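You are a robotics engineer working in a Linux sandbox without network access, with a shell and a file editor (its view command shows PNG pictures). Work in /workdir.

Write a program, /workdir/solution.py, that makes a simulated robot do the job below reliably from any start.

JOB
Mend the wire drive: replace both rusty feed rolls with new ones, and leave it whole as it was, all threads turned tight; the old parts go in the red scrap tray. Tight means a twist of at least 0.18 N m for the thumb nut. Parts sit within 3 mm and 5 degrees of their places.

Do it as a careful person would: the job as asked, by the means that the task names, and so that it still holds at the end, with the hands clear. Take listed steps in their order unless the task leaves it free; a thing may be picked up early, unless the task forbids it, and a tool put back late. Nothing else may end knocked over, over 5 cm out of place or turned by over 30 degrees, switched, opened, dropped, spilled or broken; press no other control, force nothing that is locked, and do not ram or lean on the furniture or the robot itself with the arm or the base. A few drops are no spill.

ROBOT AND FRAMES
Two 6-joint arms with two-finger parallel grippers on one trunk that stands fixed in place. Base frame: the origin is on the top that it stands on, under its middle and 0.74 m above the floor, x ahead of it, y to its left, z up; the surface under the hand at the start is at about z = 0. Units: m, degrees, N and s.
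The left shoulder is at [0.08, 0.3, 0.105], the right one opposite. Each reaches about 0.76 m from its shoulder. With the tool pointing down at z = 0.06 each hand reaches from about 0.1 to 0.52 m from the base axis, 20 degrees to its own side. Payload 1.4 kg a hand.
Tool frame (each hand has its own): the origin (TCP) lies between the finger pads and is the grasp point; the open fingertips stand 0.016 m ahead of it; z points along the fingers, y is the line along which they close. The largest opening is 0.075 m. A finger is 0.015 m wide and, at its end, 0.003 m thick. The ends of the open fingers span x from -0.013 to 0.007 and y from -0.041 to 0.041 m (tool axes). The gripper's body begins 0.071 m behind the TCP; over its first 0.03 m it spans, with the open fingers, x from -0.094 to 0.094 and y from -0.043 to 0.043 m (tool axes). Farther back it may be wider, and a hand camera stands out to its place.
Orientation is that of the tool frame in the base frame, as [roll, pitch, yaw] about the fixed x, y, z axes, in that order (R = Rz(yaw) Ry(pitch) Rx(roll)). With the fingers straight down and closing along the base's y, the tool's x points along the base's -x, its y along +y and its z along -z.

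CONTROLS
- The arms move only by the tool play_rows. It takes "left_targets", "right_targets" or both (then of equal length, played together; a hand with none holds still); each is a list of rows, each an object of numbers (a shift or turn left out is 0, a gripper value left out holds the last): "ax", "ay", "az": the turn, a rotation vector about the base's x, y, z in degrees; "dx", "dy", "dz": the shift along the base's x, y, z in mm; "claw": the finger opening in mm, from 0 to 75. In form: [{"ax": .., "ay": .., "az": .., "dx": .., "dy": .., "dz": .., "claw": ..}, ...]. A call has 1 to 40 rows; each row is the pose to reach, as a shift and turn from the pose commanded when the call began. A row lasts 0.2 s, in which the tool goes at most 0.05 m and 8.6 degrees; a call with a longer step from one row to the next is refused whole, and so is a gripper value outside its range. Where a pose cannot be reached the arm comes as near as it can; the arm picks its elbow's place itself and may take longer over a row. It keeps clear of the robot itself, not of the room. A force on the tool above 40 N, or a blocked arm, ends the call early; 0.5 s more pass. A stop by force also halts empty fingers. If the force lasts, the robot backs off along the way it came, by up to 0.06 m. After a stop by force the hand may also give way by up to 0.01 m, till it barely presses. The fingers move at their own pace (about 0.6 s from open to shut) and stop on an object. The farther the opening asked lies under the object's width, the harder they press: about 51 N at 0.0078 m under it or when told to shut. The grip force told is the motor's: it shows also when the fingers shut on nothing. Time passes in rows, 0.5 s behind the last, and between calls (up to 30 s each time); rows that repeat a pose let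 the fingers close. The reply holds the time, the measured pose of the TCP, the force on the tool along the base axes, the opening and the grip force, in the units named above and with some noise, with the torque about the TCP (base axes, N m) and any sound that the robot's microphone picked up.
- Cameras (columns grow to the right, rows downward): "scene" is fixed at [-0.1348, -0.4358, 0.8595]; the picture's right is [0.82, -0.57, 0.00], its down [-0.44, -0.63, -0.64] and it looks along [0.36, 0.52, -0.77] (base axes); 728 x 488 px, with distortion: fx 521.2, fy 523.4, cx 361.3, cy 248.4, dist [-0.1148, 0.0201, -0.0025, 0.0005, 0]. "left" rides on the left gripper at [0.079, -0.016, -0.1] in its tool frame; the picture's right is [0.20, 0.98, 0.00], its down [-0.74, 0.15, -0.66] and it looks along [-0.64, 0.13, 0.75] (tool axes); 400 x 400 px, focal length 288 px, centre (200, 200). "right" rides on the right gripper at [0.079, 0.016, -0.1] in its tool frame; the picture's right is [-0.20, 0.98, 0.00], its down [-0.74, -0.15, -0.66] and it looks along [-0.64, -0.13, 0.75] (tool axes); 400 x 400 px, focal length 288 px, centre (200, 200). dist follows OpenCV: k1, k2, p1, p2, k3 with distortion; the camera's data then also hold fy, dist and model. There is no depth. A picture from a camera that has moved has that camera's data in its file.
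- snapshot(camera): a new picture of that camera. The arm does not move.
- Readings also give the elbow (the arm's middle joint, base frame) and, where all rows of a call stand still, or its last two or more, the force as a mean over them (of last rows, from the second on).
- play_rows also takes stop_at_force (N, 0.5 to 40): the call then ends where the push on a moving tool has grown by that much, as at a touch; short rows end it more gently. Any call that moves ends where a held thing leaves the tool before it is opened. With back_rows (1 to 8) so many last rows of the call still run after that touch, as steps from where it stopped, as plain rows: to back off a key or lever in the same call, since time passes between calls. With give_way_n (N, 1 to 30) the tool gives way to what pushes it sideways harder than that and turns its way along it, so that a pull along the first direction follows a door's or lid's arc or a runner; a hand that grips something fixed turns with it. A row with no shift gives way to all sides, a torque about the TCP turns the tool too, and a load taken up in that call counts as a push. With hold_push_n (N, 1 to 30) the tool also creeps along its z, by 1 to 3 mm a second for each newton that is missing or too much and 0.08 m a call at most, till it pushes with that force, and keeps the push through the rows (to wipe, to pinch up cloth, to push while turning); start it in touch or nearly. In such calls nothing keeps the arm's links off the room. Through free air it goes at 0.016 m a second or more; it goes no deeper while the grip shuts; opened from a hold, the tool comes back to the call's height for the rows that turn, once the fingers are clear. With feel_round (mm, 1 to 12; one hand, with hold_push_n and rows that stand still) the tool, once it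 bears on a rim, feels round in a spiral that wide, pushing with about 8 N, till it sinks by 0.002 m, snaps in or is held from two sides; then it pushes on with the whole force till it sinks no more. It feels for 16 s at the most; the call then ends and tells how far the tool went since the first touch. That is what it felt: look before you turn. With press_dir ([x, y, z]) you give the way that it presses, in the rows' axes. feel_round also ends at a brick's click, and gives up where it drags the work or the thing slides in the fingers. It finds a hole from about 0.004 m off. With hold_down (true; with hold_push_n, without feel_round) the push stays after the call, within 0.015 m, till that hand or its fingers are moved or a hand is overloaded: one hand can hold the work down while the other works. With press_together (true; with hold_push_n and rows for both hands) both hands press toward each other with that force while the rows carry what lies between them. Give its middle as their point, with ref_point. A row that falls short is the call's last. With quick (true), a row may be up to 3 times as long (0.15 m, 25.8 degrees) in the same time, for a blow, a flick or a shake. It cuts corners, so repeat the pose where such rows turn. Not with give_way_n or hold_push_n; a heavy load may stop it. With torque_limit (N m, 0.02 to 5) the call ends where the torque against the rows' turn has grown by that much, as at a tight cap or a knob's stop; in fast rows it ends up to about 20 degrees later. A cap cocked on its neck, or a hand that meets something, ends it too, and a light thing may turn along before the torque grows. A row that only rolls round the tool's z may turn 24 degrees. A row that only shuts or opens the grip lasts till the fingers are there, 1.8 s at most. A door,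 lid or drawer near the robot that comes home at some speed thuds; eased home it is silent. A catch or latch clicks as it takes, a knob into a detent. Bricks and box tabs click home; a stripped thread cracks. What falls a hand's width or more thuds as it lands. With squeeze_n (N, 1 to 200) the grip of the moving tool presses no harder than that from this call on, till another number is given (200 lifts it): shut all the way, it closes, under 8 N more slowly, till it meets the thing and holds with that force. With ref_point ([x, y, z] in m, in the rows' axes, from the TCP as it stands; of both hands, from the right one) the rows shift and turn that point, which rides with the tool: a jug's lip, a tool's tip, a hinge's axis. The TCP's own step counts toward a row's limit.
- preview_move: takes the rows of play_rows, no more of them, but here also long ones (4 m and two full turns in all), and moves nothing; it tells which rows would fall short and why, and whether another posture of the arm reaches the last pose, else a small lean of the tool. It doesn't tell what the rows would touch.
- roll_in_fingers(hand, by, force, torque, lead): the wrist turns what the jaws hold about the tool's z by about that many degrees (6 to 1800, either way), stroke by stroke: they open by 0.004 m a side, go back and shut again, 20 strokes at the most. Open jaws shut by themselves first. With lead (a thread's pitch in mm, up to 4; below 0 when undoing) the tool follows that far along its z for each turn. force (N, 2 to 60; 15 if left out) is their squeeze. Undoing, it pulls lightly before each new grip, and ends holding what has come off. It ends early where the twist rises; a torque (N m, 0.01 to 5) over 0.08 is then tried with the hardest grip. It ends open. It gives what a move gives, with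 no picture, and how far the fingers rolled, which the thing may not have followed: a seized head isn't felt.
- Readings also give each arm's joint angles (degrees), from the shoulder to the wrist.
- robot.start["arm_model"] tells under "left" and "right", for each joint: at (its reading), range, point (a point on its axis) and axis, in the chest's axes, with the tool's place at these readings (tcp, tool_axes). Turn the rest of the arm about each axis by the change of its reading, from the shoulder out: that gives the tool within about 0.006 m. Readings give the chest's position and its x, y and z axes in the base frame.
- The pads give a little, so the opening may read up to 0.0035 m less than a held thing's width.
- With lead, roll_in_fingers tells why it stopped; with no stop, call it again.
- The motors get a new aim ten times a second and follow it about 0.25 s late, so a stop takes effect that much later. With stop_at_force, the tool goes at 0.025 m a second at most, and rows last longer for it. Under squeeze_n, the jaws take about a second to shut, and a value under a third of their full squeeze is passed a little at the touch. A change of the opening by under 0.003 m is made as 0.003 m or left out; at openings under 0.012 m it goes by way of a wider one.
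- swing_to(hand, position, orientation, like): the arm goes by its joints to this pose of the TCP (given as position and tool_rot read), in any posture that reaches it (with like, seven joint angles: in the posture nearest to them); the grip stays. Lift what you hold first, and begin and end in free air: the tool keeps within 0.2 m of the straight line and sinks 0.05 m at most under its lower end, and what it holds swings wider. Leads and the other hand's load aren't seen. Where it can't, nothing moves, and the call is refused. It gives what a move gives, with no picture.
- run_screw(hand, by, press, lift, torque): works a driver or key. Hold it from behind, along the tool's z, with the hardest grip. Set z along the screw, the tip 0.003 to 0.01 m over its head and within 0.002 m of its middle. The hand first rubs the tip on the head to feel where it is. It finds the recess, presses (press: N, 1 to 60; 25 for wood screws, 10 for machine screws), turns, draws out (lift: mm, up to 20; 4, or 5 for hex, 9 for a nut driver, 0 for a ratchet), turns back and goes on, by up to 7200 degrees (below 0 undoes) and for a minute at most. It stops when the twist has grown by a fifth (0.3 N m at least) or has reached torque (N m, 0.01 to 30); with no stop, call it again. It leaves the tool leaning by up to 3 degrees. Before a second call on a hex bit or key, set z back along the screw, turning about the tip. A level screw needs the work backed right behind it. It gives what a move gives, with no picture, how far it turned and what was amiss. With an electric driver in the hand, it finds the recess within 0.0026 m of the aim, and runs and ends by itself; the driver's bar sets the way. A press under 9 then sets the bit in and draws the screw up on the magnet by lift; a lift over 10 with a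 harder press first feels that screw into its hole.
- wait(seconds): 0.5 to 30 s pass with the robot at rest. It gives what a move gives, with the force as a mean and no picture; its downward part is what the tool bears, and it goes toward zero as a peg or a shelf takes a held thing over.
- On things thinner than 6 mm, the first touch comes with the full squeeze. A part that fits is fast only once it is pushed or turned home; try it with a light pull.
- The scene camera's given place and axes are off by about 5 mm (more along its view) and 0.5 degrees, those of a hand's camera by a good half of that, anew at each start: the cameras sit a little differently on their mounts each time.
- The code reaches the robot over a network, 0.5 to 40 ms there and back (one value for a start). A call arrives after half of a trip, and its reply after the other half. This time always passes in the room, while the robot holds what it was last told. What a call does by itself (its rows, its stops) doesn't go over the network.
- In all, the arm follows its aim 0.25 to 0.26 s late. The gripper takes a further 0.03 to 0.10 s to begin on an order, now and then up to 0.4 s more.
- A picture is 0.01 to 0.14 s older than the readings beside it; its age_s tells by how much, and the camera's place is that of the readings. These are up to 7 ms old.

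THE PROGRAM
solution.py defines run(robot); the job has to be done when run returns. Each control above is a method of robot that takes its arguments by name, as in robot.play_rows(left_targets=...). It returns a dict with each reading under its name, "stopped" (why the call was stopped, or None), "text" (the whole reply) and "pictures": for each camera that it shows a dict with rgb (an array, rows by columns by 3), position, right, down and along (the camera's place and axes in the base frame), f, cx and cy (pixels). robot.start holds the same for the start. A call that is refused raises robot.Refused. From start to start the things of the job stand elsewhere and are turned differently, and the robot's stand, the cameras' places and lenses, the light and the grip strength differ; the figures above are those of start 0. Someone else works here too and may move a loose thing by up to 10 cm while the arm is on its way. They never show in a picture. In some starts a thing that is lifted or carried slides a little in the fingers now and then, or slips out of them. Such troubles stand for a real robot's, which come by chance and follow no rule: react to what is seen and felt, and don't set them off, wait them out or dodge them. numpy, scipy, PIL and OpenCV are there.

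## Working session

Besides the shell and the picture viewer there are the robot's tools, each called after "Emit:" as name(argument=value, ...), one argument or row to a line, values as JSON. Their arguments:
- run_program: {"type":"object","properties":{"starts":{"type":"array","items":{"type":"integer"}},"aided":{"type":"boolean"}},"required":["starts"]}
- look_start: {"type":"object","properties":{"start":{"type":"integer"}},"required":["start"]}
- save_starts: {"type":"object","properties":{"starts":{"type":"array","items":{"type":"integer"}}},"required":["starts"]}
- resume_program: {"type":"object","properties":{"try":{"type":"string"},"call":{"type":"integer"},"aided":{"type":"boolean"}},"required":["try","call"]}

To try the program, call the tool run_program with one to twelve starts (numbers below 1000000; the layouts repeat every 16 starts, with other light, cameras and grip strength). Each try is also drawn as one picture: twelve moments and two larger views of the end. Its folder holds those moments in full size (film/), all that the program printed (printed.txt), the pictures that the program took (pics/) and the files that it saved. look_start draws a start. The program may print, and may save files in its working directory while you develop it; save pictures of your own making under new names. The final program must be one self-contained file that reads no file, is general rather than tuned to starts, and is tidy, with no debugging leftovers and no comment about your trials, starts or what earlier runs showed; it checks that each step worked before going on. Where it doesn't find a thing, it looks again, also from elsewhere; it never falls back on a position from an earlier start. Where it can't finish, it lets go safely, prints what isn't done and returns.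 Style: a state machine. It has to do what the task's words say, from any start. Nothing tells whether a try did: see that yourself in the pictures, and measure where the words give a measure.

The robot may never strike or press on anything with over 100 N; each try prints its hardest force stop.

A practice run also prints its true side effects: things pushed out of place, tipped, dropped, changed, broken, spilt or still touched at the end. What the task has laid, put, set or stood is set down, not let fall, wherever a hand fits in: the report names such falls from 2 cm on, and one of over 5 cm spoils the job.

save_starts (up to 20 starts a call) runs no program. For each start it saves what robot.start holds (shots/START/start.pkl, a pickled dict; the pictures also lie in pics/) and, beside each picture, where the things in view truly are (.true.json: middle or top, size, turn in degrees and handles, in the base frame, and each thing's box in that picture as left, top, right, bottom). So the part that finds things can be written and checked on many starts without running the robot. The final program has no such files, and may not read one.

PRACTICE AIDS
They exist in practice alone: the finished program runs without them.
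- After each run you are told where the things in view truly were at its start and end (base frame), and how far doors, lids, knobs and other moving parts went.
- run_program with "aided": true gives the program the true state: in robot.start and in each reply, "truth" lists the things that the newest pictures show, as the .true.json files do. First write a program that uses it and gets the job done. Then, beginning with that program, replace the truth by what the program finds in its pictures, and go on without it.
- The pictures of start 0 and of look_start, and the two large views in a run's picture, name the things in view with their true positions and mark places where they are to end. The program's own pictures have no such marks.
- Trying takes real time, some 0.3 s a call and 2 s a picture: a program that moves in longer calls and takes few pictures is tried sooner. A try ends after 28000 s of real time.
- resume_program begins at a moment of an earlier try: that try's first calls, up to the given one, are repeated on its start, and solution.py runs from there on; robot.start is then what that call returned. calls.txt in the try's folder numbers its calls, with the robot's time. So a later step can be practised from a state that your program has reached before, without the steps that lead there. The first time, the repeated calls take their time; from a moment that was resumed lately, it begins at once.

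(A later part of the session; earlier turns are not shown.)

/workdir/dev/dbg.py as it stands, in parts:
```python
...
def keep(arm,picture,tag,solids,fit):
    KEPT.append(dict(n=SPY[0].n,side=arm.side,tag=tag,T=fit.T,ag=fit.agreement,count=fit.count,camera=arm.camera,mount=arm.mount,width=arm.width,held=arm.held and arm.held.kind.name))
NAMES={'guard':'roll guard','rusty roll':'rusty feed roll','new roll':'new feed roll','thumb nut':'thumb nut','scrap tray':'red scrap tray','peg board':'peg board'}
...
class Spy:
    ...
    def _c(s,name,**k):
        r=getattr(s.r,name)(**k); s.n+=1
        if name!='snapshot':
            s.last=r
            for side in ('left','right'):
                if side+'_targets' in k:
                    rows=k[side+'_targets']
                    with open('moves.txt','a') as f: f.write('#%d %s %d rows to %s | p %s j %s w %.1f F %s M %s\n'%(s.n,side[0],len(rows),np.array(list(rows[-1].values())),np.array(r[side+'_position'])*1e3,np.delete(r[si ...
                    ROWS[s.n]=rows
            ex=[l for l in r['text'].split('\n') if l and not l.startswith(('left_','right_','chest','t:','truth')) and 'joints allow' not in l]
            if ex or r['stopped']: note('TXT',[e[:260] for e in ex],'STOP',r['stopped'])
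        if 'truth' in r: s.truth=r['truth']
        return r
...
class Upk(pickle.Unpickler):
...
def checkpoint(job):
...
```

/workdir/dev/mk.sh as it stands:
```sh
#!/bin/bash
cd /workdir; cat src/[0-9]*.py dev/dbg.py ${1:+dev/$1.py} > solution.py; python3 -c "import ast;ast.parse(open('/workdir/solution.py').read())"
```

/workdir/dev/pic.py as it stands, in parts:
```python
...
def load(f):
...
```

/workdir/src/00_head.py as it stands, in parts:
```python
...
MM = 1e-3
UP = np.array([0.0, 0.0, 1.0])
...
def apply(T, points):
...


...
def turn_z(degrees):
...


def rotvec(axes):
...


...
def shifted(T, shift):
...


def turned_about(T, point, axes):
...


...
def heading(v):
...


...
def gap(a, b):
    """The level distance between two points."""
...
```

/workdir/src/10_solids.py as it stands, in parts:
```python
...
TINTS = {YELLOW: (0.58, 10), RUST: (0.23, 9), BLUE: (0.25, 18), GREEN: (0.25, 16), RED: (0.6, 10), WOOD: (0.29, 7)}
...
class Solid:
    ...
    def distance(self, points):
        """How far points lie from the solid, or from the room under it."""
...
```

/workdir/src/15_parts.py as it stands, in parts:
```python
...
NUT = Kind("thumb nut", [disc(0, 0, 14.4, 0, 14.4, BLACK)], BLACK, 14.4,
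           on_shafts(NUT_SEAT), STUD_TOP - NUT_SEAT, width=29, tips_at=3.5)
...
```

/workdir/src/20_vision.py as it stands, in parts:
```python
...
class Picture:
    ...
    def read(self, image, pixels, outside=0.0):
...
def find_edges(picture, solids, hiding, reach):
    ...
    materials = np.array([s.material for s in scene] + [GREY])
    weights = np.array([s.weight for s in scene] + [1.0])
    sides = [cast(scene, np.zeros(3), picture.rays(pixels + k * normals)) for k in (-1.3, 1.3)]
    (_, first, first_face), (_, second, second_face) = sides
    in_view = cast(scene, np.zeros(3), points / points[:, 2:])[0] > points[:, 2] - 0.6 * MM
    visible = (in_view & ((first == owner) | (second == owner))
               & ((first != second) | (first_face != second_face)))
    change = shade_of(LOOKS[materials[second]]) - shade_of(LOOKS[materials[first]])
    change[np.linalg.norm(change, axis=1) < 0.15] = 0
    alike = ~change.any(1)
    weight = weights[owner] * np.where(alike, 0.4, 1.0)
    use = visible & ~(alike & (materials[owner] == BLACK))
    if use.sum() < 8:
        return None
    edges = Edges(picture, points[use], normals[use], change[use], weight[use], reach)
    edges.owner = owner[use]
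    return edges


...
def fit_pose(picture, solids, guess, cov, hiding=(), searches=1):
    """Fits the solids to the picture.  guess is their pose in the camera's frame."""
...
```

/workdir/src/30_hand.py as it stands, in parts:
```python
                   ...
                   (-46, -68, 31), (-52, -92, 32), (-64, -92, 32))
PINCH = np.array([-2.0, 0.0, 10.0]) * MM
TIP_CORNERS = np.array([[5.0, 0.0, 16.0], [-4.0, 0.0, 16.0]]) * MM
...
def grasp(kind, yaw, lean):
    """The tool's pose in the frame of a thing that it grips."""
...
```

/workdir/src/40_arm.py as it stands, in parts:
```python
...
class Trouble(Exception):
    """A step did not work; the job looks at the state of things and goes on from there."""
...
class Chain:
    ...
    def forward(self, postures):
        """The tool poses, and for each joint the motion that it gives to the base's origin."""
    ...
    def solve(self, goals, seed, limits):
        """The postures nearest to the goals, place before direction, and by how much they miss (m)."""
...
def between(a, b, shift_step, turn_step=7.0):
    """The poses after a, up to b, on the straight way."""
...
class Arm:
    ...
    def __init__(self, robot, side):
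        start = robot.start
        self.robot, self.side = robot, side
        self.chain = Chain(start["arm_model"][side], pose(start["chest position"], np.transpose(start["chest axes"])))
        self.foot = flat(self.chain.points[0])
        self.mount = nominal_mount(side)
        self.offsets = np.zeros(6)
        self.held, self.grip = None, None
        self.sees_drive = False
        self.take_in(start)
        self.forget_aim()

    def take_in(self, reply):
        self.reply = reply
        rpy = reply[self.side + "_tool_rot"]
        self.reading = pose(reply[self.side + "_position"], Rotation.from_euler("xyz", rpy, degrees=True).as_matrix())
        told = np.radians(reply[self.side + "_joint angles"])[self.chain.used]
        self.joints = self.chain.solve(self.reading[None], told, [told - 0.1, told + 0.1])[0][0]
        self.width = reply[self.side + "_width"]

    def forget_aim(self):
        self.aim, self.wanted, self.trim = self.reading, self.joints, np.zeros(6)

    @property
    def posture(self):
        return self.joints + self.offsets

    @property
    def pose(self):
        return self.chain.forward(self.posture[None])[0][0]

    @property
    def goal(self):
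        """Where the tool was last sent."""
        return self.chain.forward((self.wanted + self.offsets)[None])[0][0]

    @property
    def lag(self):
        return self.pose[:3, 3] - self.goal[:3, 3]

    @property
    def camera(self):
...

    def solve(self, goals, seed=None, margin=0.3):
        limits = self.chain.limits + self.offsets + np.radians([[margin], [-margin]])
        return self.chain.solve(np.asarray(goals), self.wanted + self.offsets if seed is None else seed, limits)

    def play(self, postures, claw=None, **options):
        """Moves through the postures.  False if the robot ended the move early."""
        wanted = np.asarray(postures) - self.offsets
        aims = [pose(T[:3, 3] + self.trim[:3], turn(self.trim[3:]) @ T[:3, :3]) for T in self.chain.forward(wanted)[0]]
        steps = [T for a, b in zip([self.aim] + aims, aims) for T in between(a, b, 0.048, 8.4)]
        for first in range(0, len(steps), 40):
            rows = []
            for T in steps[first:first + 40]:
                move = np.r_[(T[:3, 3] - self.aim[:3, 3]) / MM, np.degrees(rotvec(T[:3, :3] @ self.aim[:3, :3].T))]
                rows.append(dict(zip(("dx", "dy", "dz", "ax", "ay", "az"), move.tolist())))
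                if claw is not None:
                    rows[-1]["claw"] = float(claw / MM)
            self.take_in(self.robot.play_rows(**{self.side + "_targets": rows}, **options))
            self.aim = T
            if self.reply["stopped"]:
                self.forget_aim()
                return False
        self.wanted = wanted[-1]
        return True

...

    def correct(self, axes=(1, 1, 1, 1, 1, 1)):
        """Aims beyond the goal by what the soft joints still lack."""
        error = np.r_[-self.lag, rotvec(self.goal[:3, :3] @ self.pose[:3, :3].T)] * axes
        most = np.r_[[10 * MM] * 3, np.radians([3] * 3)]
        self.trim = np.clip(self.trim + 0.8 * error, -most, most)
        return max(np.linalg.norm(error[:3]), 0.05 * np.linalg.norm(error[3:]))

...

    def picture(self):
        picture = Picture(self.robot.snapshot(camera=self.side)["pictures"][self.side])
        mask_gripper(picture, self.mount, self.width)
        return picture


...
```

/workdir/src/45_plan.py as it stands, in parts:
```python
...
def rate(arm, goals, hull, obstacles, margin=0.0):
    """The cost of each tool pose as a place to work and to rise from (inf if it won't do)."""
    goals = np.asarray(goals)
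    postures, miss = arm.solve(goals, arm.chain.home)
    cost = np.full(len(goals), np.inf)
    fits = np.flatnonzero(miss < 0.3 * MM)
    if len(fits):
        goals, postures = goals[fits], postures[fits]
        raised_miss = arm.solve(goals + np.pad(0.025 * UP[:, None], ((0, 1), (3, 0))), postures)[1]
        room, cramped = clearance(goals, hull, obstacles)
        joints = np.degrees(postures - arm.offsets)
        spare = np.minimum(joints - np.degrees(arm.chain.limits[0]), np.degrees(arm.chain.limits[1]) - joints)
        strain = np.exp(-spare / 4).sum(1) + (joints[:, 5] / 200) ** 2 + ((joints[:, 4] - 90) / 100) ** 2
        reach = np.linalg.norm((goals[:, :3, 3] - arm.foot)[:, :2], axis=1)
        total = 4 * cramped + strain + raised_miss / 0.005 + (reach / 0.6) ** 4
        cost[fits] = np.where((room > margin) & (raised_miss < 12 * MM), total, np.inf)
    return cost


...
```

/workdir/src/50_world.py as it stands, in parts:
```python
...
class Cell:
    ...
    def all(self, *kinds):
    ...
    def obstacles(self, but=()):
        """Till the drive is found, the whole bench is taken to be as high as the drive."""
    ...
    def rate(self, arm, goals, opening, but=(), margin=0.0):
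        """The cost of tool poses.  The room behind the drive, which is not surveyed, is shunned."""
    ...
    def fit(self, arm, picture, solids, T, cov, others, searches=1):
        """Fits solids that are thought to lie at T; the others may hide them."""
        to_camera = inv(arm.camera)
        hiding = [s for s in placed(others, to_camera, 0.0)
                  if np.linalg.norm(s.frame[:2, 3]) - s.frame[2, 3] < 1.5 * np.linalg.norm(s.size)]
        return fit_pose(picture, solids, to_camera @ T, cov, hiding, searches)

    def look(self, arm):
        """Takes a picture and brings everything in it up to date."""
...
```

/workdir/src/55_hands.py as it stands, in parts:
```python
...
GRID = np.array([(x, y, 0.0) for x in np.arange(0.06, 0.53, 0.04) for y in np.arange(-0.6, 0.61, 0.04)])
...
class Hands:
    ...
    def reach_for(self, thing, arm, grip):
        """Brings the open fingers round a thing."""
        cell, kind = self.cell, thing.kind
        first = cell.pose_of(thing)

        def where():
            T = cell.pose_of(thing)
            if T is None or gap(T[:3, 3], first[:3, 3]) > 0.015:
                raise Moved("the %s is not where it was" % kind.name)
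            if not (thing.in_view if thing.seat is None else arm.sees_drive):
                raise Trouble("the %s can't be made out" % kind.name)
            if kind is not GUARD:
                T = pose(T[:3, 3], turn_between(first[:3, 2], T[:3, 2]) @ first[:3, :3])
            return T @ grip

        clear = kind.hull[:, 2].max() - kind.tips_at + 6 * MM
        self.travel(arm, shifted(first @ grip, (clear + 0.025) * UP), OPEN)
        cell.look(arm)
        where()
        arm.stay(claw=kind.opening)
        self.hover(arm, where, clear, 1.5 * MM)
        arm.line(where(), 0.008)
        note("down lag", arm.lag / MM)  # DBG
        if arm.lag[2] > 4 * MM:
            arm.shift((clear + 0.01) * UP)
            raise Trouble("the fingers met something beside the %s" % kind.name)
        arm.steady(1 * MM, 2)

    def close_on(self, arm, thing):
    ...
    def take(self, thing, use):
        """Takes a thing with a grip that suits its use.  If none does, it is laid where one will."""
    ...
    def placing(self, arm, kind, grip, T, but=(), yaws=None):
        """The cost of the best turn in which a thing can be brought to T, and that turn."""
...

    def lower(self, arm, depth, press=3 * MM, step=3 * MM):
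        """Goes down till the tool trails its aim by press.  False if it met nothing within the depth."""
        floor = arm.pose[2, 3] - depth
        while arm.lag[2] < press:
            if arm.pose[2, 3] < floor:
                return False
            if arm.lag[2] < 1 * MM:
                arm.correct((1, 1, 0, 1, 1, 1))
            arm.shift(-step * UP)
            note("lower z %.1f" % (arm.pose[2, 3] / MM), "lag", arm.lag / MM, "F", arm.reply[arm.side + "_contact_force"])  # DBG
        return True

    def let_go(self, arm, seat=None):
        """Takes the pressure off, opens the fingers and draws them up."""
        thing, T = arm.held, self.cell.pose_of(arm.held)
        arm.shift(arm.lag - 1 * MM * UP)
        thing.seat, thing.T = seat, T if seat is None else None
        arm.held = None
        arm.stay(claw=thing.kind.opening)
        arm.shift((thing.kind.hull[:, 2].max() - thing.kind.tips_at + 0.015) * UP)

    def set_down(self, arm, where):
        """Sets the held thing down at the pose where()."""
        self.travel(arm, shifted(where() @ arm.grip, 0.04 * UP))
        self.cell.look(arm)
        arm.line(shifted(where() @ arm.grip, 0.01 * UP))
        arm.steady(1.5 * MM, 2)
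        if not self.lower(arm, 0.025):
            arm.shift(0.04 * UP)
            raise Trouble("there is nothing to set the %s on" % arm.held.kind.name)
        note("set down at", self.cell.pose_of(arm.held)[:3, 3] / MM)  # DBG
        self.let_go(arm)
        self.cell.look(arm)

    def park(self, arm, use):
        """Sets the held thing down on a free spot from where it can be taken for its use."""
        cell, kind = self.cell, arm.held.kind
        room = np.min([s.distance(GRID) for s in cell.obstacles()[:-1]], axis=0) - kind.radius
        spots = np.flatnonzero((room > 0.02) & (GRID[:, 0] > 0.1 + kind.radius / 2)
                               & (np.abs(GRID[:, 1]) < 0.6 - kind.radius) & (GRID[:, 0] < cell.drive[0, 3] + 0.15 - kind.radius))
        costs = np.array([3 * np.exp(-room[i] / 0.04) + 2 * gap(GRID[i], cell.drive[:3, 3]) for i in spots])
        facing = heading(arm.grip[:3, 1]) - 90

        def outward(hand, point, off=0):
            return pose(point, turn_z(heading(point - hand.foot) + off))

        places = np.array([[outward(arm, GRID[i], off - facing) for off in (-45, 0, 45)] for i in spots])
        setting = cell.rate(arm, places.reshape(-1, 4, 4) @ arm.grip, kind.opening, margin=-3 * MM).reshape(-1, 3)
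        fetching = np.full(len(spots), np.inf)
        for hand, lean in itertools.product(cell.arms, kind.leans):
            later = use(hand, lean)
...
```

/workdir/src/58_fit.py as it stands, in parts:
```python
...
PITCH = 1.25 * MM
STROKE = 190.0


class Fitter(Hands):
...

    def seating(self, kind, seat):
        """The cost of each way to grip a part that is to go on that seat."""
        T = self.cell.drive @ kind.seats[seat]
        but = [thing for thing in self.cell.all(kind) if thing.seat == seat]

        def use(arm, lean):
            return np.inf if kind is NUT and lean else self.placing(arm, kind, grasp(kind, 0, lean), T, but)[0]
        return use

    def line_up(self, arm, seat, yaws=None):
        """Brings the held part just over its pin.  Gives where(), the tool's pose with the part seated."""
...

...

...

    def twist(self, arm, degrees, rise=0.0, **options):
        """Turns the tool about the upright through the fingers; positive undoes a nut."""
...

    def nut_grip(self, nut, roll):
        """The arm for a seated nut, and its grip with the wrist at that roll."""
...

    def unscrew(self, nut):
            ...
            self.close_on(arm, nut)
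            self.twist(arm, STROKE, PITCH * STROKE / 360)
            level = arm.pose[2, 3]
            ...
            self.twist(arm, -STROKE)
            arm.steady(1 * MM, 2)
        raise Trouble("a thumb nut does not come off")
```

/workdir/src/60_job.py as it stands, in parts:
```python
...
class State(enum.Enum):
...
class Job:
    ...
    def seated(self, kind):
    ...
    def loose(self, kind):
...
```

```bash
cd /workdir && python3 - <<'EOF'
p='src/40_arm.py'; s=open(p).read()
s=s.replace('''        """Moves through the postures.  False if the robot ended the move early."""
''','''        """Moves through the postures, with the fingers going to the opening claw."""
''').replace('''                self.forget_aim()
                return False
        self.wanted = wanted[-1]
        return True

    def line(self, goal, step=0.02, **options):
        return self.play(self.solve(between(self.goal, goal, step))[0], **options)

    def shift(self, shift, step=0.01, **options):
        return self.line(shifted(self.goal, shift), step, **options)

    def stay(self, rows=1, **options):
        return self.play([self.wanted + self.offsets] * rows, **options)
''','''                self.forget_aim()
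                raise Trouble(self.reply["stopped"])
        self.wanted = wanted[-1]

    def follow(self, goals, seeds=None, **options):
        """Moves through tool poses.  At the end of its reach the tool leans, but it keeps to their places."""
        postures = self.solve(goals, seeds)[0]
        reached = self.chain.forward(postures)[0]
        jumps = np.abs(np.diff(postures, axis=0, prepend=[self.wanted + self.offsets]))
        if np.abs(reached - goals)[:, :3, 3].max() > 4 * MM or jumps.max() > np.radians(30):
            raise Trouble("the %s arm can't follow that way" % self.side)
        self.play(postures, **options)

    def line(self, goal, step=0.02, **options):
        self.follow(between(self.goal, goal, step), **options)

    def shift(self, shift, step=0.01, **options):
        self.line(shifted(self.goal, shift), step, **options)

    def twist(self, degrees, rise=0.0, **options):
        """Turns the tool about the upright through its fingertips, counterclockwise as seen from above."""
        start, posture = self.goal, self.wanted + self.offsets
        axis = apply(start, PINCH * UP)
        parts = np.linspace(0, 1, int(np.ceil(abs(degrees) / 8)) + 1)[1:]
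        goals = [shifted(turned_about(start, axis, turn_z(degrees * part)), rise * part * UP) for part in parts]
        wrist = np.eye(6)[5] * np.radians(degrees) * self.chain.forward(posture[None])[1][0, 5, 5]
        self.follow(goals, posture + np.outer(parts, wrist), **options)

    def stay(self, rows=1, **options):
        self.play([self.wanted + self.offsets] * rows, **options)
''')
open(p,'w').write(s)
p='src/58_fit.py'; s=open(p).read()
a=s.index('    def twist'); b=s.index('    def nut_grip')
s=s[:a]+s[b:]
s=s.replace("self.twist(arm, ","arm.twist(")
open(p,'w').write(s)
p='src/55_hands.py'; s=open(p).read()
s=s.replace("(np.abs(GRID[:, 1]) < 0.6 - kind.radius)","(np.abs(GRID[:, 1]) < 0.56 - kind.radius)")
open(p,'w').write(s)
EOF
sed -i "s/if ex or r\['stopped'\]: note('TXT',\[e\[:260\] for e in ex\],'STOP',r\['stopped'\])/ex=[e for e in ex if not e.startswith('stops so far')]\n            if ex: note('TXT',[e[:200] for e in ex])/" dev/dbg.py; dev/mk.sh
```

```text
(no output)
```

Emit:
resume_program(
  try="014_start0",
  call=150,
  aided=true,
)

```text
start 0: the program ran to its end; ended at 1081 s after 342 calls; force stops 0; side effects: none; picture: runs/016_start0/film.png
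truly, at the start (base frame, m): new feed roll middle [0.147, -0.223, 0.006], turned -41.0 degrees; new feed roll middle [0.163, -0.049, 0.006], turned 6.0 degrees; roll guard middle [0.238, 0.0, 0.111], turned -90.0 degrees; scrap top [0.32, 0.3, 0.004], turned -90.0 degrees; red scrap tray middle [0.32, 0.3, 0.015], turned -90.0 degrees; peg board middle [0.25, -0.27, 0.01], turned -90.0 degrees; leaflet middle [0.625, 0.11, 0.133], turned -100.0 degrees
truly, at the end (base frame, m): new feed roll middle [0.147, -0.223, 0.006], turned -41.0 degrees; new feed roll middle [0.163, -0.049, 0.006], turned 6.0 degrees; thumb nut middle [0.17, 0.478, 0.009], turned -174.0 degrees; thumb nut middle [0.133, 0.117, 0.009], turned -83.0 degrees; roll guard middle [0.282, -0.484, 0.033], turned -131.0 degrees; rusty feed roll middle [0.32, 0.333, 0.01], turned -1.0 degrees; rusty feed roll middle [0.319, 0.27, 0.01], turned -49.0 degrees; scrap top [0.32, 0.3, 0.004], turned -90.0 degrees; red scrap tray middle [0.32, 0.3, 0.015], turned -90.0 degrees; peg board middle [0.25, -0.27, 0.01], turned -90.0 degrees
restored (np.float64(0.0002999999999999947), '/workdir/runs/015_start0/ck_150.pkl', 150)
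Traceback (most recent call last):
  File "solution.py", line 1699, in run
    (globals().get('experiment') or Job.run)(job)
    ~~~~~~~~~~~~~~~~~~~~~~~~~~~~~~~~~~~~~~~~^^^^^
  File "solution.py", line 1542, in run
    self.state = getattr(self, self.state.name.lower())()
                 ~~~~~~~~~~~~~~~~~~~~~~~~~~~~~~~~~~~~~~^^
  File "solution.py", line 1590, in find_parts
    self.hands.search(thing.kind, thing.kind.top, near, lambda: thing.T is not None)
    ~~~~~~~~~~~~~~~~~^^^^^^^^^^^^^^^^^^^^^^^^^^^^^^^^^^^^^^^^^^^^^^^^^^^^^^^^^^^^^^^
  File "solution.py", line 1289, in search
    raise Trouble("the %s is nowhere to be seen" % kind.name)
<run_path>.Trouble: the rusty roll is nowhere to be seen
```

```bash
cd /workdir && grep -v "locate peg\|locate new" runs/016_start0/notes.txt | cut -c1-170 | head -95
```

```text
#150 STATE NUT_OFF t=283 cpu=0
#153 drive 0.71 307 jump [-1.8  1.2 -1.  -0.4 -0.3  0.3]
#158 drive 0.73 327 jump [-1.1  0.4 -0.3 -0.1 -0.1  0.1]
#158 hover error [-1.4  0.2 -0.4] 0.15177687173028087
#159 down lag [-0.8  0.1  0.8]
#165 stroke 0 z 123.7 rose 0.3 lag [ 3.6 -1.7 -6.9] 0.0275 [0.46, -0.25, 0.1]
#174 stroke 1 z 126.4 rose 0.4 lag [ 4.3 -2.2 -4.9] 0.0275 [0.3, -0.23, -0.05]
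#183 stroke 2 z 126.2 rose 0.3 lag [ 4.1 -2.1 -5.8] 0.0272 [0.32, -0.12, 0.05]
#191 stroke 3 z 126.5 rose 0.2 lag [ 4.4 -2.1 -6.3] 0.0267 [0.55, -0.31, 0.1]
#200 stroke 4 z 128.5 rose 0.2 lag [ 4.4 -2.2 -4.9] 0.0267 [0.16, -0.22, -0.01]
#208 stroke 5 z 128.5 rose 0.3 lag [ 4.4 -2.  -5.4] 0.0275 [0.16, -0.09, -0.01]
#215 stroke 6 z 129.1 rose 0.6 lag [ 4.6 -2.3 -5.2] 0.0278 [0.25, -0.17, -0.02]
#222 stroke 7 z 130.2 rose 0.2 lag [ 4.6 -2.3 -5.1] 0.0275 [0.29, -0.27, 0.0]
#229 stroke 8 z 130.2 rose 4.9 lag [ 3.3 -2.  -1.1] 0.0265 [0.05, -0.1, -0.05]
#236 stroke 9 z 129.5 rose 6.6 lag [ 1.9 -1.6 -0.7] 0.0302 [-0.1, -0.02, -0.01]
#238 grip 0.62 20 [ 1.1  0.7 -1.6 -0.3 -3.3  0.1]
#238 drive 0.69 278 jump [ 0.5  0.6  1.1 -0.2  0.1  0.2]
#238 park thumb nut [140. 120.   0.] 6.863971044645366
#240 grip 0.59 23 [ 1.1 -0.6 -0.6 -0.5 -6.2 -0.1]
#244 lower z 29.6 lag [-0.9  0.8  5.3] F [0.5, 5.0, 4.0]
#244 set down at [138.9 119.7  12.3]
#248 locate thumb nut 0.76 43 at [136.1 120.5  16.5] tilt 0 err [3.1 3.5 7.5] t0
#248 STATE SCRAP_ROLL t=463 cpu=6
#248 grip for rusty roll 3.1957286472680844 ('left', 10, 280)
#251 drive 0.73 350 jump [ 0.6  1.2 -0.  -0.2  0.1 -0. ]
#259 drive 0.71 277 jump [ 0.  -0.9 -0.2  0.1 -0.   0.2]
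#259 hover error [ 0.9 -0.4 -0.2] 0.2768825606982197
#260 down lag [-0.2 -0.7  3.5]
#264 lifted lag [-0.4  0.9 -4.6] 0.0385
#265 grip 0.69 44 [-1.6 -0.1  1.5  0.2 -0.2 -0.1]
#265 drive 0.74 218 jump [ 0.1  0.1  0.2 -0.1  0.   0. ]
#267 grip 0.72 51 [-0.8  0.1  1.3 -0.3 -1.2  0.1]
#267 locate scrap tray 0.66 75 at [328.3 298.8  10.3] tilt 1 err [ 8.3 -1.2 -4.7] t0
#270 lower z 29.1 lag [1.  0.5 1.4] F [-0.7, -0.3, 0.7]
#271 lower z 26.0 lag [0.4 0.2 1.3] F [0.5, -1.5, 0.3]
#272 lower z 22.8 lag [0.6 1.3 1.1] F [-1.1, -1.5, 0.2]
#273 lower z 21.3 lag [0.7 1.2 2.6] F [0.9, 0.2, 2.2]
#274 lower z 21.2 lag [0.8 0.9 5.5] F [1.4, -0.5, 4.4]
#274 set down at [330.2 329.7   0.1]
#278 locate rusty roll 0.54 52 at [329.2 330.    7.1] tilt 0 err [ 9.2 -3.  -2.9] t0
#278 locate scrap tray 0.65 94 at [329.1 298.6  10.6] tilt 1 err [ 9.1 -1.4 -4.4] t0
#278 locate rusty roll 0.53 52 at [329.2 330.    7.1] tilt 0 err [ 9.2 -3.  -2.9] t0
#278 STATE FIND_PARTS t=505 cpu=12
#280 search rusty roll [301.   10.1  12. ] 2 337
#283 drive 0.72 292 jump [-0.5 -0.6  1.1  0.2 -0.2 -0. ]
#283 locate thumb nut 0.86 14 at [137.9 114.8  11.5] tilt 0 err [ 4.9 -2.2  2.5] t0
#283 search rusty roll [326.2 334.9  12. ] 1 334
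#285 locate scrap tray 0.81 124 at [325.8 297.4  13.8] tilt 1 err [ 5.8 -2.6 -1.2] t0
#285 locate rusty roll 0.49 29 at [325.3 330.8   5.4] tilt 0 err [ 5.3 -2.2 -4.6] t0
#285 search rusty roll [380. 320.  12.] 0 321
#287 locate scrap tray 0.77 89 at [324.  297.5   9.1] tilt 1 err [ 4.  -2.5 -5.9] t0
#287 locate rusty roll 0.53 24 at [323.1 329.6  -1.9] tilt 0 err [  3.1  -3.4 -11.9] t0
#287 search rusty roll [380. 280.  12.] 0 310
#289 locate scrap tray 0.81 89 at [327.2 295.3  14.6] tilt 1 err [ 7.2 -4.7 -0.4] t0
#289 locate rusty roll 0.40 24 at [328.7 328.    5.5] tilt 9 err [ 8.7 -5.  -4.5] t0
#289 search rusty roll [260. 360.  12.] 0 304
#291 locate scrap tray 0.67 135 at [325.9 297.7  12.2] tilt 1 err [ 5.9 -2.3 -2.8] t0
#291 locate rusty roll 0.54 19 at [326.  331.7   9.2] tilt 0 err [ 6.  -1.3 -0.8] t0
#291 search rusty roll [260. 280.  12.] 0 298
#293 locate scrap tray 0.59 70 at [327.3 296.1  14. ] tilt 2 err [ 7.3 -3.9 -1. ] t0
#293 locate rusty roll 0.47 38 at [327.1 329.2  11.8] tilt 0 err [ 7.1 -3.8  1.8] t0
#293 search rusty roll [340. 240.  12.] 0 289
#295 locate scrap tray 0.78 122 at [325.5 296.6  12. ] tilt 1 err [ 5.5 -3.4 -3. ] t0
#295 locate rusty roll 0.46 18 at [324.7 331.4   1.5] tilt 0 err [ 4.7 -1.6 -8.5] t0
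#295 search rusty roll [420. 400.  12.] 0 281
#297 locate rusty roll 0.61 32 at [326.4 330.    4.7] tilt 0 err [ 6.4 -3.  -5.3] t0
#297 STATE SCRAP_ROLL t=553 cpu=18
#297 grip for rusty roll 3.8907548940676957 ('left', 10, 280)
#300 drive 0.76 311 jump [-0.1  0.8  0.5 -0.1 -0.   0. ]
#305 drive 0.73 333 jump [ 0.3  0.2  0.1 -0.   0.   0.1]
#305 hover error [-0.2 -0.1 -0. ] 0.18497445737212523
#306 down lag [ 0.9 -1.1  3.2]
#311 lifted lag [-0.8 -0.3  0.2] 0.0382
#312 grip 0.79 55 [-1.7  0.   1.9 -0.4  0.   0.1]
#312 drive 0.76 268 jump [ 0.4  1.1  0.2 -0.2  0.1 -0.1]
#314 grip 0.80 57 [-0.3  0.2  0.9  0.3 -1.6 -0.2]
#314 locate rusty roll 0.56 57 at [328.5 330.1   9.1] tilt 1 err [ 8.5 -2.9 -0.9] t0
#314 locate scrap tray 0.64 92 at [327.7 294.3  11.6] tilt 3 err [ 7.7 -5.7 -3.4] t0
#314 locate rusty roll 0.37 3 at [358.7 246.1   8. ] tilt 8 err [ 44.7 -25.9 -44. ] t1
#314 locate rusty roll 0.56 59 at [328.5 330.1   9.1] tilt 1 err [ 8.5 -2.9 -0.9] t0
#317 lower z 29.3 lag [-0.5  0.5 -0.1] F [0.4, 0.4, 0.4]
#318 lower z 25.8 lag [ 0.2  0.4 -0.6] F [-0.3, -0.2, 0.3]
#319 lower z 23.7 lag [ 0.6 -0.2  0.3] F [-0.6, 0.8, 1.5]
#320 lower z 23.6 lag [ 0.6 -0.1  3.2] F [0.3, -0.3, 3.8]
#320 set down at [328.8 264.7   0.6]
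#324 locate rusty roll 0.64 62 at [327.1 265.7   7.5] tilt 1 err [ 8.1 -4.3 -2.5] t0
#324 locate scrap tray 0.63 96 at [328.2 293.1  11.9] tilt 3 err [ 8.2 -6.9 -3.1] t0
#324 locate rusty roll 0.53 60 at [328.7 329.2   9.6] tilt 1 err [ 8.7 -3.8 -0.4] t0
#324 STATE FIND_PARTS t=593 cpu=25
#326 search rusty roll [325.1 336.5  12. ] 1 337
#328 locate rusty roll 0.58 40 at [326.2 264.8   3.5] tilt 0 err [ 7.2 -5.2 -6.5] t0
#328 locate scrap tray 0.80 117 at [327.2 296.3  13.9] tilt 1 err [ 7.2 -3.7 -1.1] t0
#328 locate rusty roll 0.66 32 at [326.4 265.4   3.9] tilt 18 err [ 7.4 -4.6 -6.1] t0
#328 locate rusty roll 0.58 34 at [325.8 329.6  10.5] tilt 16 err [ 5.8 -3.4  0.5] t0
#328 STATE FIND_PARTS t=603 cpu=26
```

```bash
cd /workdir && python3 dev/pic.py 016 3 500 278:rusty:z 285:scrap 324:scrap 240:grip:z 248:thumb:z 312:grip:z
```

```text
(no output)
```

View /workdir/dev/m.png

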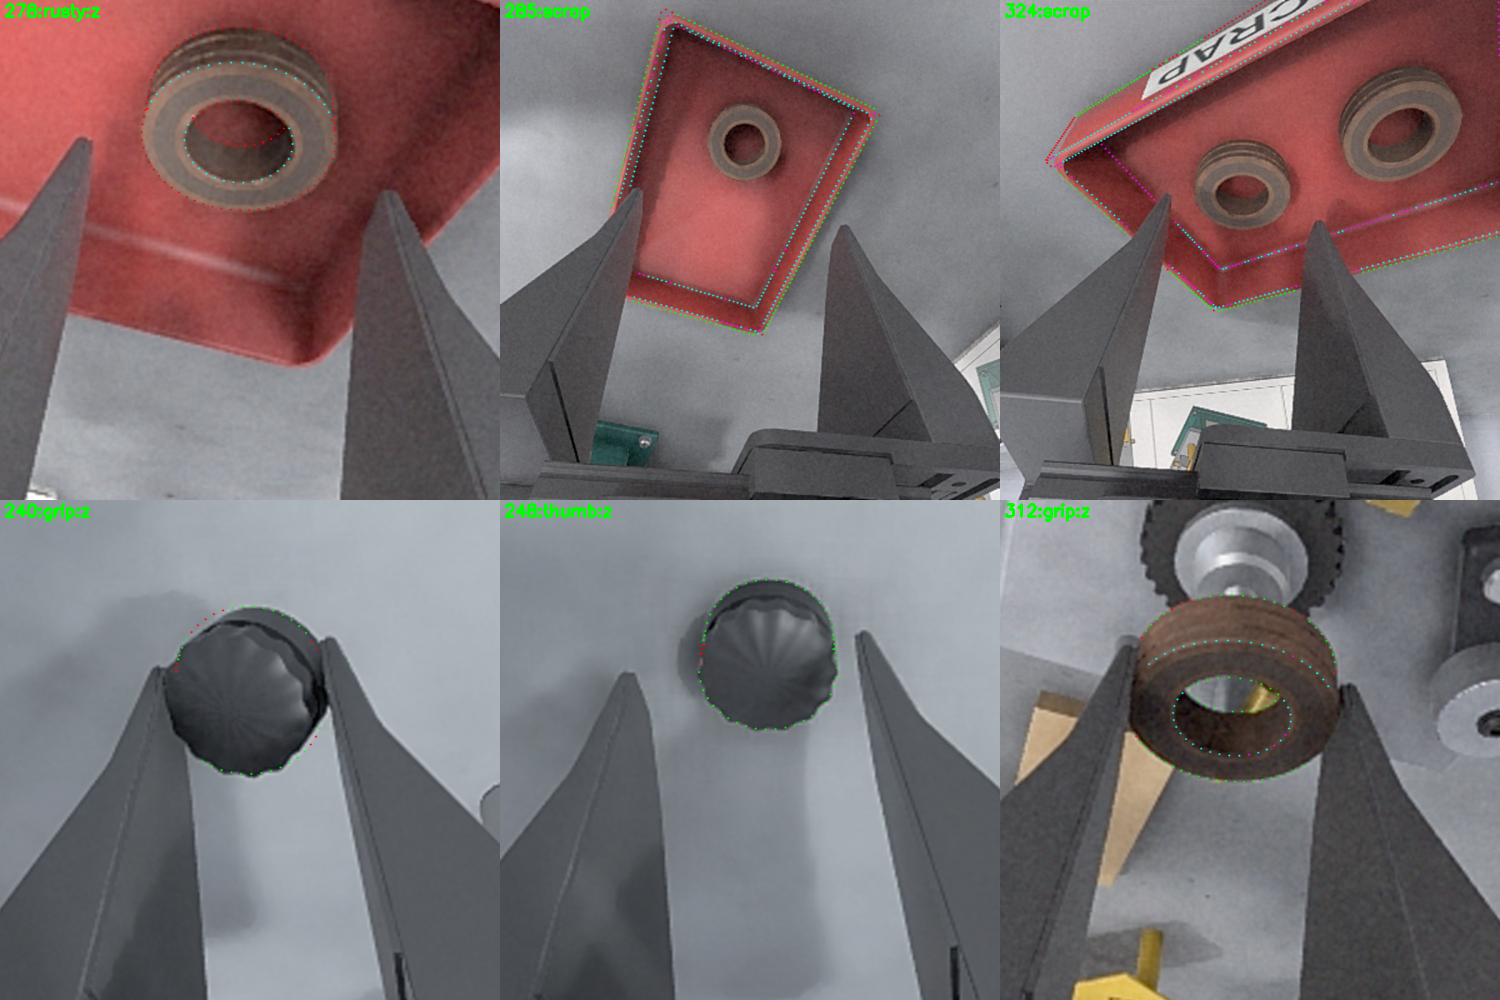

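```bash
cd /workdir && python3 - <<'EOF'
def sub(p,a,b,n=1):
    s=open(p).read(); assert a in s,(p,a); open(p,'w').write(s.replace(a,b) if n==0 else s.replace(a,b,n))
sub('src/30_hand.py','PINCH = np.array([-2.0, 0.0, 10.0]) * MM','PINCH = np.array([0.0, 0.0, 10.0]) * MM')
sub('src/40_arm.py','axis = apply(start, PINCH * UP)','axis = apply(start, PINCH)')
sub('src/40_arm.py','def solve(self, goals, seed=None, margin=0.3):\n        limits = self.chain.limits + self.offsets + np.radians([[margin], [-margin]])','def solve(self, goals, seed=None):\n        limits = self.chain.limits + self.offsets + np.radians([[1.0], [-1.0]])')
sub('src/20_vision.py','''    change[np.linalg.norm(change, axis=1) < 0.15] = 0
''','''    change[np.linalg.norm(change, axis=1) < 0.15] = 0
    change[np.isin(materials[first], list(TINTS)) & np.isin(materials[second], list(TINTS))] *= [0, 0.5, 0.5]
''')
sub('src/50_world.py','''        return fit_pose(picture, solids, to_camera @ T, cov, hiding, searches)''','''        FITS[:] = [(solids, to_camera @ T, cov, hiding, searches)]  # DBG
        return fit_pose(picture, solids, to_camera @ T, cov, hiding, searches)''')
sub('dev/dbg.py',"held=arm.held and arm.held.kind.name))","held=arm.held and arm.held.kind.name,args=[[plain(s) for s in FITS[0][0]],FITS[0][1],FITS[0][2],[plain(s) for s in FITS[0][3]],FITS[0][4]]))\nFITS=[]\ndef plain(s): return (s.is_box,s.frame,s.size,s.material,s.weight)")
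EOF
cat > dev/off.py <<'EOF'
import pickle,sys,glob,time,os
for f in sorted(glob.glob('/workdir/src/[0-9]*.py'))+['/workdir/dev/dbg.py']: exec(compile(open(f).read(),f,'exec'))
class Fake:
    n=0; truth=[]
SPY[0]=Fake()
def note(*a): print(*a)
def ck(path): return Upk(open('/workdir/runs/'+path,'rb')).load()[2]
EOF
cat > dev/t15.py <<'EOF'
exec(open('dev/off.py').read())
job=ck('016_start0/ck_150.pkl'); cell=job.cell; h=job.hands
nut=job.seated(NUT)[1]; arm=cell.arms[1]; arm.held=nut; arm.grip=grasp(NUT,100,0); nut.seat=None
use=h.seating(NUT,1); print([use(a,0) for a in cell.arms])
P=[(0.3,-0.16),(0.34,-0.2),(0.34,-0.36),(0.14,-0.46),(0.22,-0.16),(0.14,0.12),(0.18,0.2)]
for p in P:
    p=np.r_[p,0]; room=min(s.distance(p[None])[0] for s in cell.obstacles()[:-1])-NUT.radius
    print(p,room*1e3,[[cell.rate(a,[pose(p,turn_z(heading(p-a.foot)+o))@grasp(NUT,0,0)],NUT.opening)[0].round(1) for o in (-45,0,45)] for a in cell.arms])
h.set_down=lambda *a:None; t=time.time(); h.park(arm,use); print(time.time()-t)
EOF
python3 dev/t15.py
```

```text
[np.float64(1.7332820776186648), np.float64(1.2208446132613713)]
[ 0.3 -0.2  0. ] 35.43703333757867 [[np.float64(inf), np.float64(inf), np.float64(inf)], [np.float64(3.2), np.float64(inf), np.float64(inf)]]
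[ 0.3 -0.2  0. ] 47.22620588756258 [[np.float64(inf), np.float64(inf), np.float64(inf)], [np.float64(2.7), np.float64(2.3), np.float64(inf)]]
[ 0.3 -0.4  0. ] 43.40997292550521 [[np.float64(inf), np.float64(inf), np.float64(inf)], [np.float64(1.9), np.float64(2.1), np.float64(2.4)]]
[ 0.1 -0.5  0. ] 52.720070067319995 [[np.float64(inf), np.float64(inf), np.float64(inf)], [np.float64(1.4), np.float64(2.8), np.float64(1.9)]]
[ 0.2 -0.2  0. ] 29.415211882975015 [[np.float64(inf), np.float64(inf), np.float64(inf)], [np.float64(inf), np.float64(inf), np.float64(inf)]]
[0.1 0.1 0. ] 54.30322615872712 [[np.float64(1.5), np.float64(inf), np.float64(inf)], [np.float64(3.6), np.float64(1.7), np.float64(1.7)]]
[0.2 0.2 0. ] 76.84899982843493 [[np.float64(2.1), np.float64(inf), np.float64(1.3)], [np.float64(inf), np.float64(inf), np.float64(inf)]]
park thumb nut [140. 120.   0.] 5.6693195712797095
0.22937583923339844
```

```bash
cd /workdir && cat > dev/ed.py <<'EOF'
def sub(p,a,b,n=1):
    p='/workdir/'+p; s=open(p).read(); assert a in s,(p,a); open(p,'w').write(s.replace(a,b) if n==0 else s.replace(a,b,n))
def between(p,a,b,new):
    p='/workdir/'+p; s=open(p).read(); i=s.index(a); j=s.index(b,i+1) if b else len(s); open(p,'w').write(s[:i]+new+s[j:])
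EOF
python3 - <<'EOF'
exec(open('/workdir/dev/ed.py').read())
between('src/40_arm.py','    def correct(','    def picture','''    def correct(self, level, upright):
        """Aims beyond the goal by what the soft joints lack.  False if that is within the given bounds."""
        error = np.r_[-self.lag, rotvec(self.goal[:3, :3] @ self.pose[:3, :3].T)]
        error[2] *= abs(error[2]) > upright
        if not error[2] and max(np.linalg.norm(error[:2]), 0.05 * np.linalg.norm(error[3:])) < level:
            return False
        most = np.r_[[12 * MM] * 3, np.radians([3] * 3)]
        self.trim = np.clip(self.trim + 0.8 * error, -most, most)
        return True

    def steady(self, level, upright=2 * MM, tries=5):
        for _ in range(tries):
            if not self.correct(level, upright):
                return
            self.stay()

''')
sub('src/45_plan.py','(reach / 0.6) ** 4','(reach / 0.45) ** 4')
sub('src/55_hands.py','+ 2 * gap(GRID[i]','+ gap(GRID[i]')
sub('src/55_hands.py','arm.steady(1 * MM, 2)','arm.steady(1 * MM, 1 * MM, 3)')
sub('src/55_hands.py','arm.steady(1.5 * MM, 2)','arm.steady(2 * MM)')
sub('src/55_hands.py','if arm.lag[2] > 4 * MM:','if arm.lag[2] > 6 * MM:')
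between('src/55_hands.py','    def lower(','    def let_go','''    def lower(self, arm, depth, press=3 * MM, step=3 * MM):
        """Goes down till the tool trails its aim by press more than in free air.  False if it met nothing."""
        floor, free = arm.pose[2, 3] - depth, np.inf
        while arm.pose[2, 3] > floor:
            arm.shift(-step * UP)
            note("lower z %.1f" % (arm.pose[2, 3] / MM), "lag", arm.lag / MM, "F", arm.reply[arm.side + "_contact_force"])  # DBG
            free = min(free, arm.lag[2])
            if arm.lag[2] - free > press:
                return True
            if arm.lag[2] - free < 1 * MM:
                arm.correct(0.5 * MM, np.inf)
        return False

''')
between('src/58_fit.py','    def seating','    def line_up','''    def seating(self, kind, seat):
        """The cost of each way to grip a part that is to go on that seat."""
        T = self.cell.drive @ kind.seats[seat]
        but = [thing for thing in self.cell.all(kind) if thing.seat == seat]
        if kind is NUT:
            turner = self.stroke(seat)[0]
            return lambda arm, lean: 0.0 if arm is turner and not lean else np.inf
        return lambda arm, lean: self.placing(arm, kind, grasp(kind, 0, lean), T, but)[0]

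''')
between('src/58_fit.py','    def nut_grip',None,'''    def stroke(self, seat):
        """The arm that turns the nut on that seat, the yaw at the clockwise end of its stroke, and the stroke."""
        T = self.cell.drive @ shifted(NUT.seats[seat], NUT.entry * UP)
        options = []
        for arm in self.cell.arms:
            yaws = heading(T[:3, 3] - arm.foot) - heading(T[:3, 0]) + np.arange(-100, 101, 5)
            miss = arm.solve([T @ grasp(NUT, yaw, 0) for yaw in yaws], arm.chain.home)[1]
            for first, last in itertools.combinations(range(len(yaws)), 2):
                cost = miss[first:last + 1].max() / 0.003 + 100 / (yaws[last] - yaws[first]) + gap(arm.foot, T[:3, 3])
                options.append((cost, arm, yaws[first], yaws[last] - yaws[first]))
        return min(options, key=lambda option: option[0])[1:]

    def comes_off(self, arm):
        """Pulls lightly on the gripped part.  If it stays, the pull is taken off again."""
        level = arm.pose[2, 3]
        arm.shift(9 * MM * UP)
        note("pull from z %.1f" % (level / MM), "rose %.1f" % ((arm.pose[2, 3] - level) / MM), "lag", arm.lag / MM, arm.width)  # DBG
        if arm.pose[2, 3] - level > 2.5 * MM:
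            return True
        arm.shift(-9 * MM * UP)
        return False

    def turn_back(self, arm, degrees):
        """Opens the fingers and turns the wrist back, centring it on the stud as the last stroke felt it."""
        felt = 0.4 * arm.lag * [1, 1, 0]
        arm.shift(felt, claw=NUT.opening)
        arm.twist(degrees)
        arm.steady(1 * MM, 1 * MM, 3)

    def unscrew(self, nut):
        """Undoes the nut stroke by stroke, till it follows a light pull.  It ends in the hand."""
        arm, yaw, stroke = self.stroke(nut.seat)
        note("stroke", arm.side, yaw, stroke)  # DBG
        self.reach_for(nut, arm, grasp(NUT, yaw, 0))
        for _ in range(int(8 * 360 / stroke)):
            self.close_on(arm, nut)
            arm.twist(stroke, PITCH * stroke / 360)
            if self.comes_off(arm):
                arm.held, arm.grip = nut, grasp(NUT, yaw, 0)
                nut.seat, nut.fast = None, False
                arm.shift(0.02 * UP)
                self.cell.look(arm)
                return arm
            self.turn_back(arm, -stroke)
        raise Trouble("a thumb nut does not come off")


''')
sub('src/58_fit.py','STROKE = 190.0\n','')
EOF
cat > dev/x2.py <<'EOF'
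def nut_on(self):
    cell,hands=self.cell,self.hands
    seat=min({0,1}-set(self.seated(NUT)))
    arm,yaw,stroke=hands.stroke(seat)
    nut=min(self.loose(NUT),key=lambda t:gap(t.T[:3,3],arm.foot))
    arm=hands.take(nut,hands.seating(NUT,seat))
    where=hands.line_up(arm,seat,[yaw+stroke-(heading(arm.grip[:3,1])-90)])
    hands.lower(arm,0.02,4*MM,2*MM)
    cell.look(arm)
    note('left',(arm.pose[:3,3]-where()[:3,3])/MM)
    hands.w=None; self.state=State.NUT_ON; self.exp=(arm,nut,seat,stroke); checkpoint(self)
    return State.DONE
Job.nut_on=nut_on
EOF
dev/mk.sh x2
```

```text
(no output)
```

Emit:
run_program(
  starts=[0,3],
  aided=true,
)

```text
start 0: the program ran to its end; ended at 91 s after 37 calls; force stops 0; side effects: wd guard is still touched; picture: runs/017_start0/film.png
truly, at the start (base frame, m): new feed roll middle [0.147, -0.223, 0.006], turned -41.0 degrees; new feed roll middle [0.163, -0.049, 0.006], turned 6.0 degrees; roll guard middle [0.238, 0.0, 0.111], turned -90.0 degrees; scrap top [0.32, 0.3, 0.004], turned -90.0 degrees; red scrap tray middle [0.32, 0.3, 0.015], turned -90.0 degrees; peg board middle [0.25, -0.27, 0.01], turned -90.0 degrees; leaflet middle [0.625, 0.11, 0.133], turned -100.0 degrees
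truly, at the end (base frame, m): new feed roll middle [0.163, -0.049, 0.006], turned 6.0 degrees; thumb nut middle [0.254, 0.033, 0.111], turned -90.0 degrees; thumb nut middle [0.254, -0.033, 0.111], turned -90.0 degrees; roll guard middle [0.237, -0.001, 0.159], turned -90.0 degrees; rusty feed roll middle [0.254, 0.033, 0.096], turned -90.0 degrees; rusty feed roll middle [0.254, -0.033, 0.096], turned -90.0 degrees; scrap top [0.32, 0.3, 0.004], turned -90.0 degrees; red scrap tray middle [0.32, 0.3, 0.015], turned -90.0 degrees; peg board middle [0.25, -0.27, 0.01], turned -90.0 degrees; leaflet middle [0.625, 0.11, 0.133], turned -100.0 degrees
Traceback (most recent call last):
  File "solution.py", line 1721, in run
    (globals().get('experiment') or Job.run)(job)
    ~~~~~~~~~~~~~~~~~~~~~~~~~~~~~~~~~~~~~~~~^^^^^
  File "solution.py", line 1562, in run
    self.state = getattr(self, self.state.name.lower())()
                 ~~~~~~~~~~~~~~~~~~~~~~~~~~~~~~~~~~~~~~^^
  File "solution.py", line 1615, in guard_off
    self.hands.park(self.hands.take(self.guard, use), use)
    ~~~~~~~~~~~~~~~^^^^^^^^^^^^^^^^^^^^^^^^^^^^^^^^^^^^^^^
  File "solution.py", line 1450, in park
    raise Trouble("there is no free spot for the %s" % kind.name)
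<run_path>.Trouble: there is no free spot for the guard

start 3: the program ran to its end; ended at 161 s after 61 calls; force stops 0; side effects: wd guard is still touched; picture: runs/017_start3/film.png
truly, at the start (base frame, m): new feed roll middle [0.427, -0.239, 0.006], turned 134.0 degrees; new feed roll middle [0.227, -0.132, 0.006], turned -162.0 degrees; roll guard middle [0.288, 0.0, 0.111], turned -90.0 degrees; rusty feed roll middle [0.304, 0.033, 0.096], turned -90.0 degrees; rusty feed roll middle [0.304, -0.033, 0.096], turned -90.0 degrees; scrap top [0.37, 0.3, 0.004], turned -90.0 degrees; red scrap tray middle [0.37, 0.3, 0.015], turned -90.0 degrees; peg board middle [0.3, -0.27, 0.01], turned -90.0 degrees; leaflet middle [0.628, 0.013, 0.133], turned -105.0 degrees
truly, at the end (base frame, m): new feed roll middle [0.427, -0.239, 0.006], turned 134.0 degrees; new feed roll middle [0.227, -0.132, 0.006], turned -162.0 degrees; thumb nut middle [0.304, 0.033, 0.111], turned -90.0 degrees; thumb nut middle [0.304, -0.033, 0.111], turned -90.0 degrees; roll guard middle [0.287, 0.002, 0.158], turned -90.0 degrees; rusty feed roll middle [0.304, 0.033, 0.096], turned -90.0 degrees; rusty feed roll middle [0.304, -0.033, 0.096], turned -90.0 degrees; peg board middle [0.3, -0.27, 0.01], turned -90.0 degrees; leaflet middle [0.628, 0.013, 0.133], turned -105.0 degrees; red scrap tray middle [0.37, 0.3, 0.015], turned -90.0 degrees
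Traceback (most recent call last):
  File "solution.py", line 1721, in run
    (globals().get('experiment') or Job.run)(job)
    ~~~~~~~~~~~~~~~~~~~~~~~~~~~~~~~~~~~~~~~~^^^^^
  File "solution.py", line 1562, in run
    self.state = getattr(self, self.state.name.lower())()
                 ~~~~~~~~~~~~~~~~~~~~~~~~~~~~~~~~~~~~~~^^
  File "solution.py", line 1615, in guard_off
    self.hands.park(self.hands.take(self.guard, use), use)
    ~~~~~~~~~~~~~~~^^^^^^^^^^^^^^^^^^^^^^^^^^^^^^^^^^^^^^^
  File "solution.py", line 1450, in park
    raise Trouble("there is no free spot for the %s" % kind.name)
<run_path>.Trouble: there is no free spot for the guard
```

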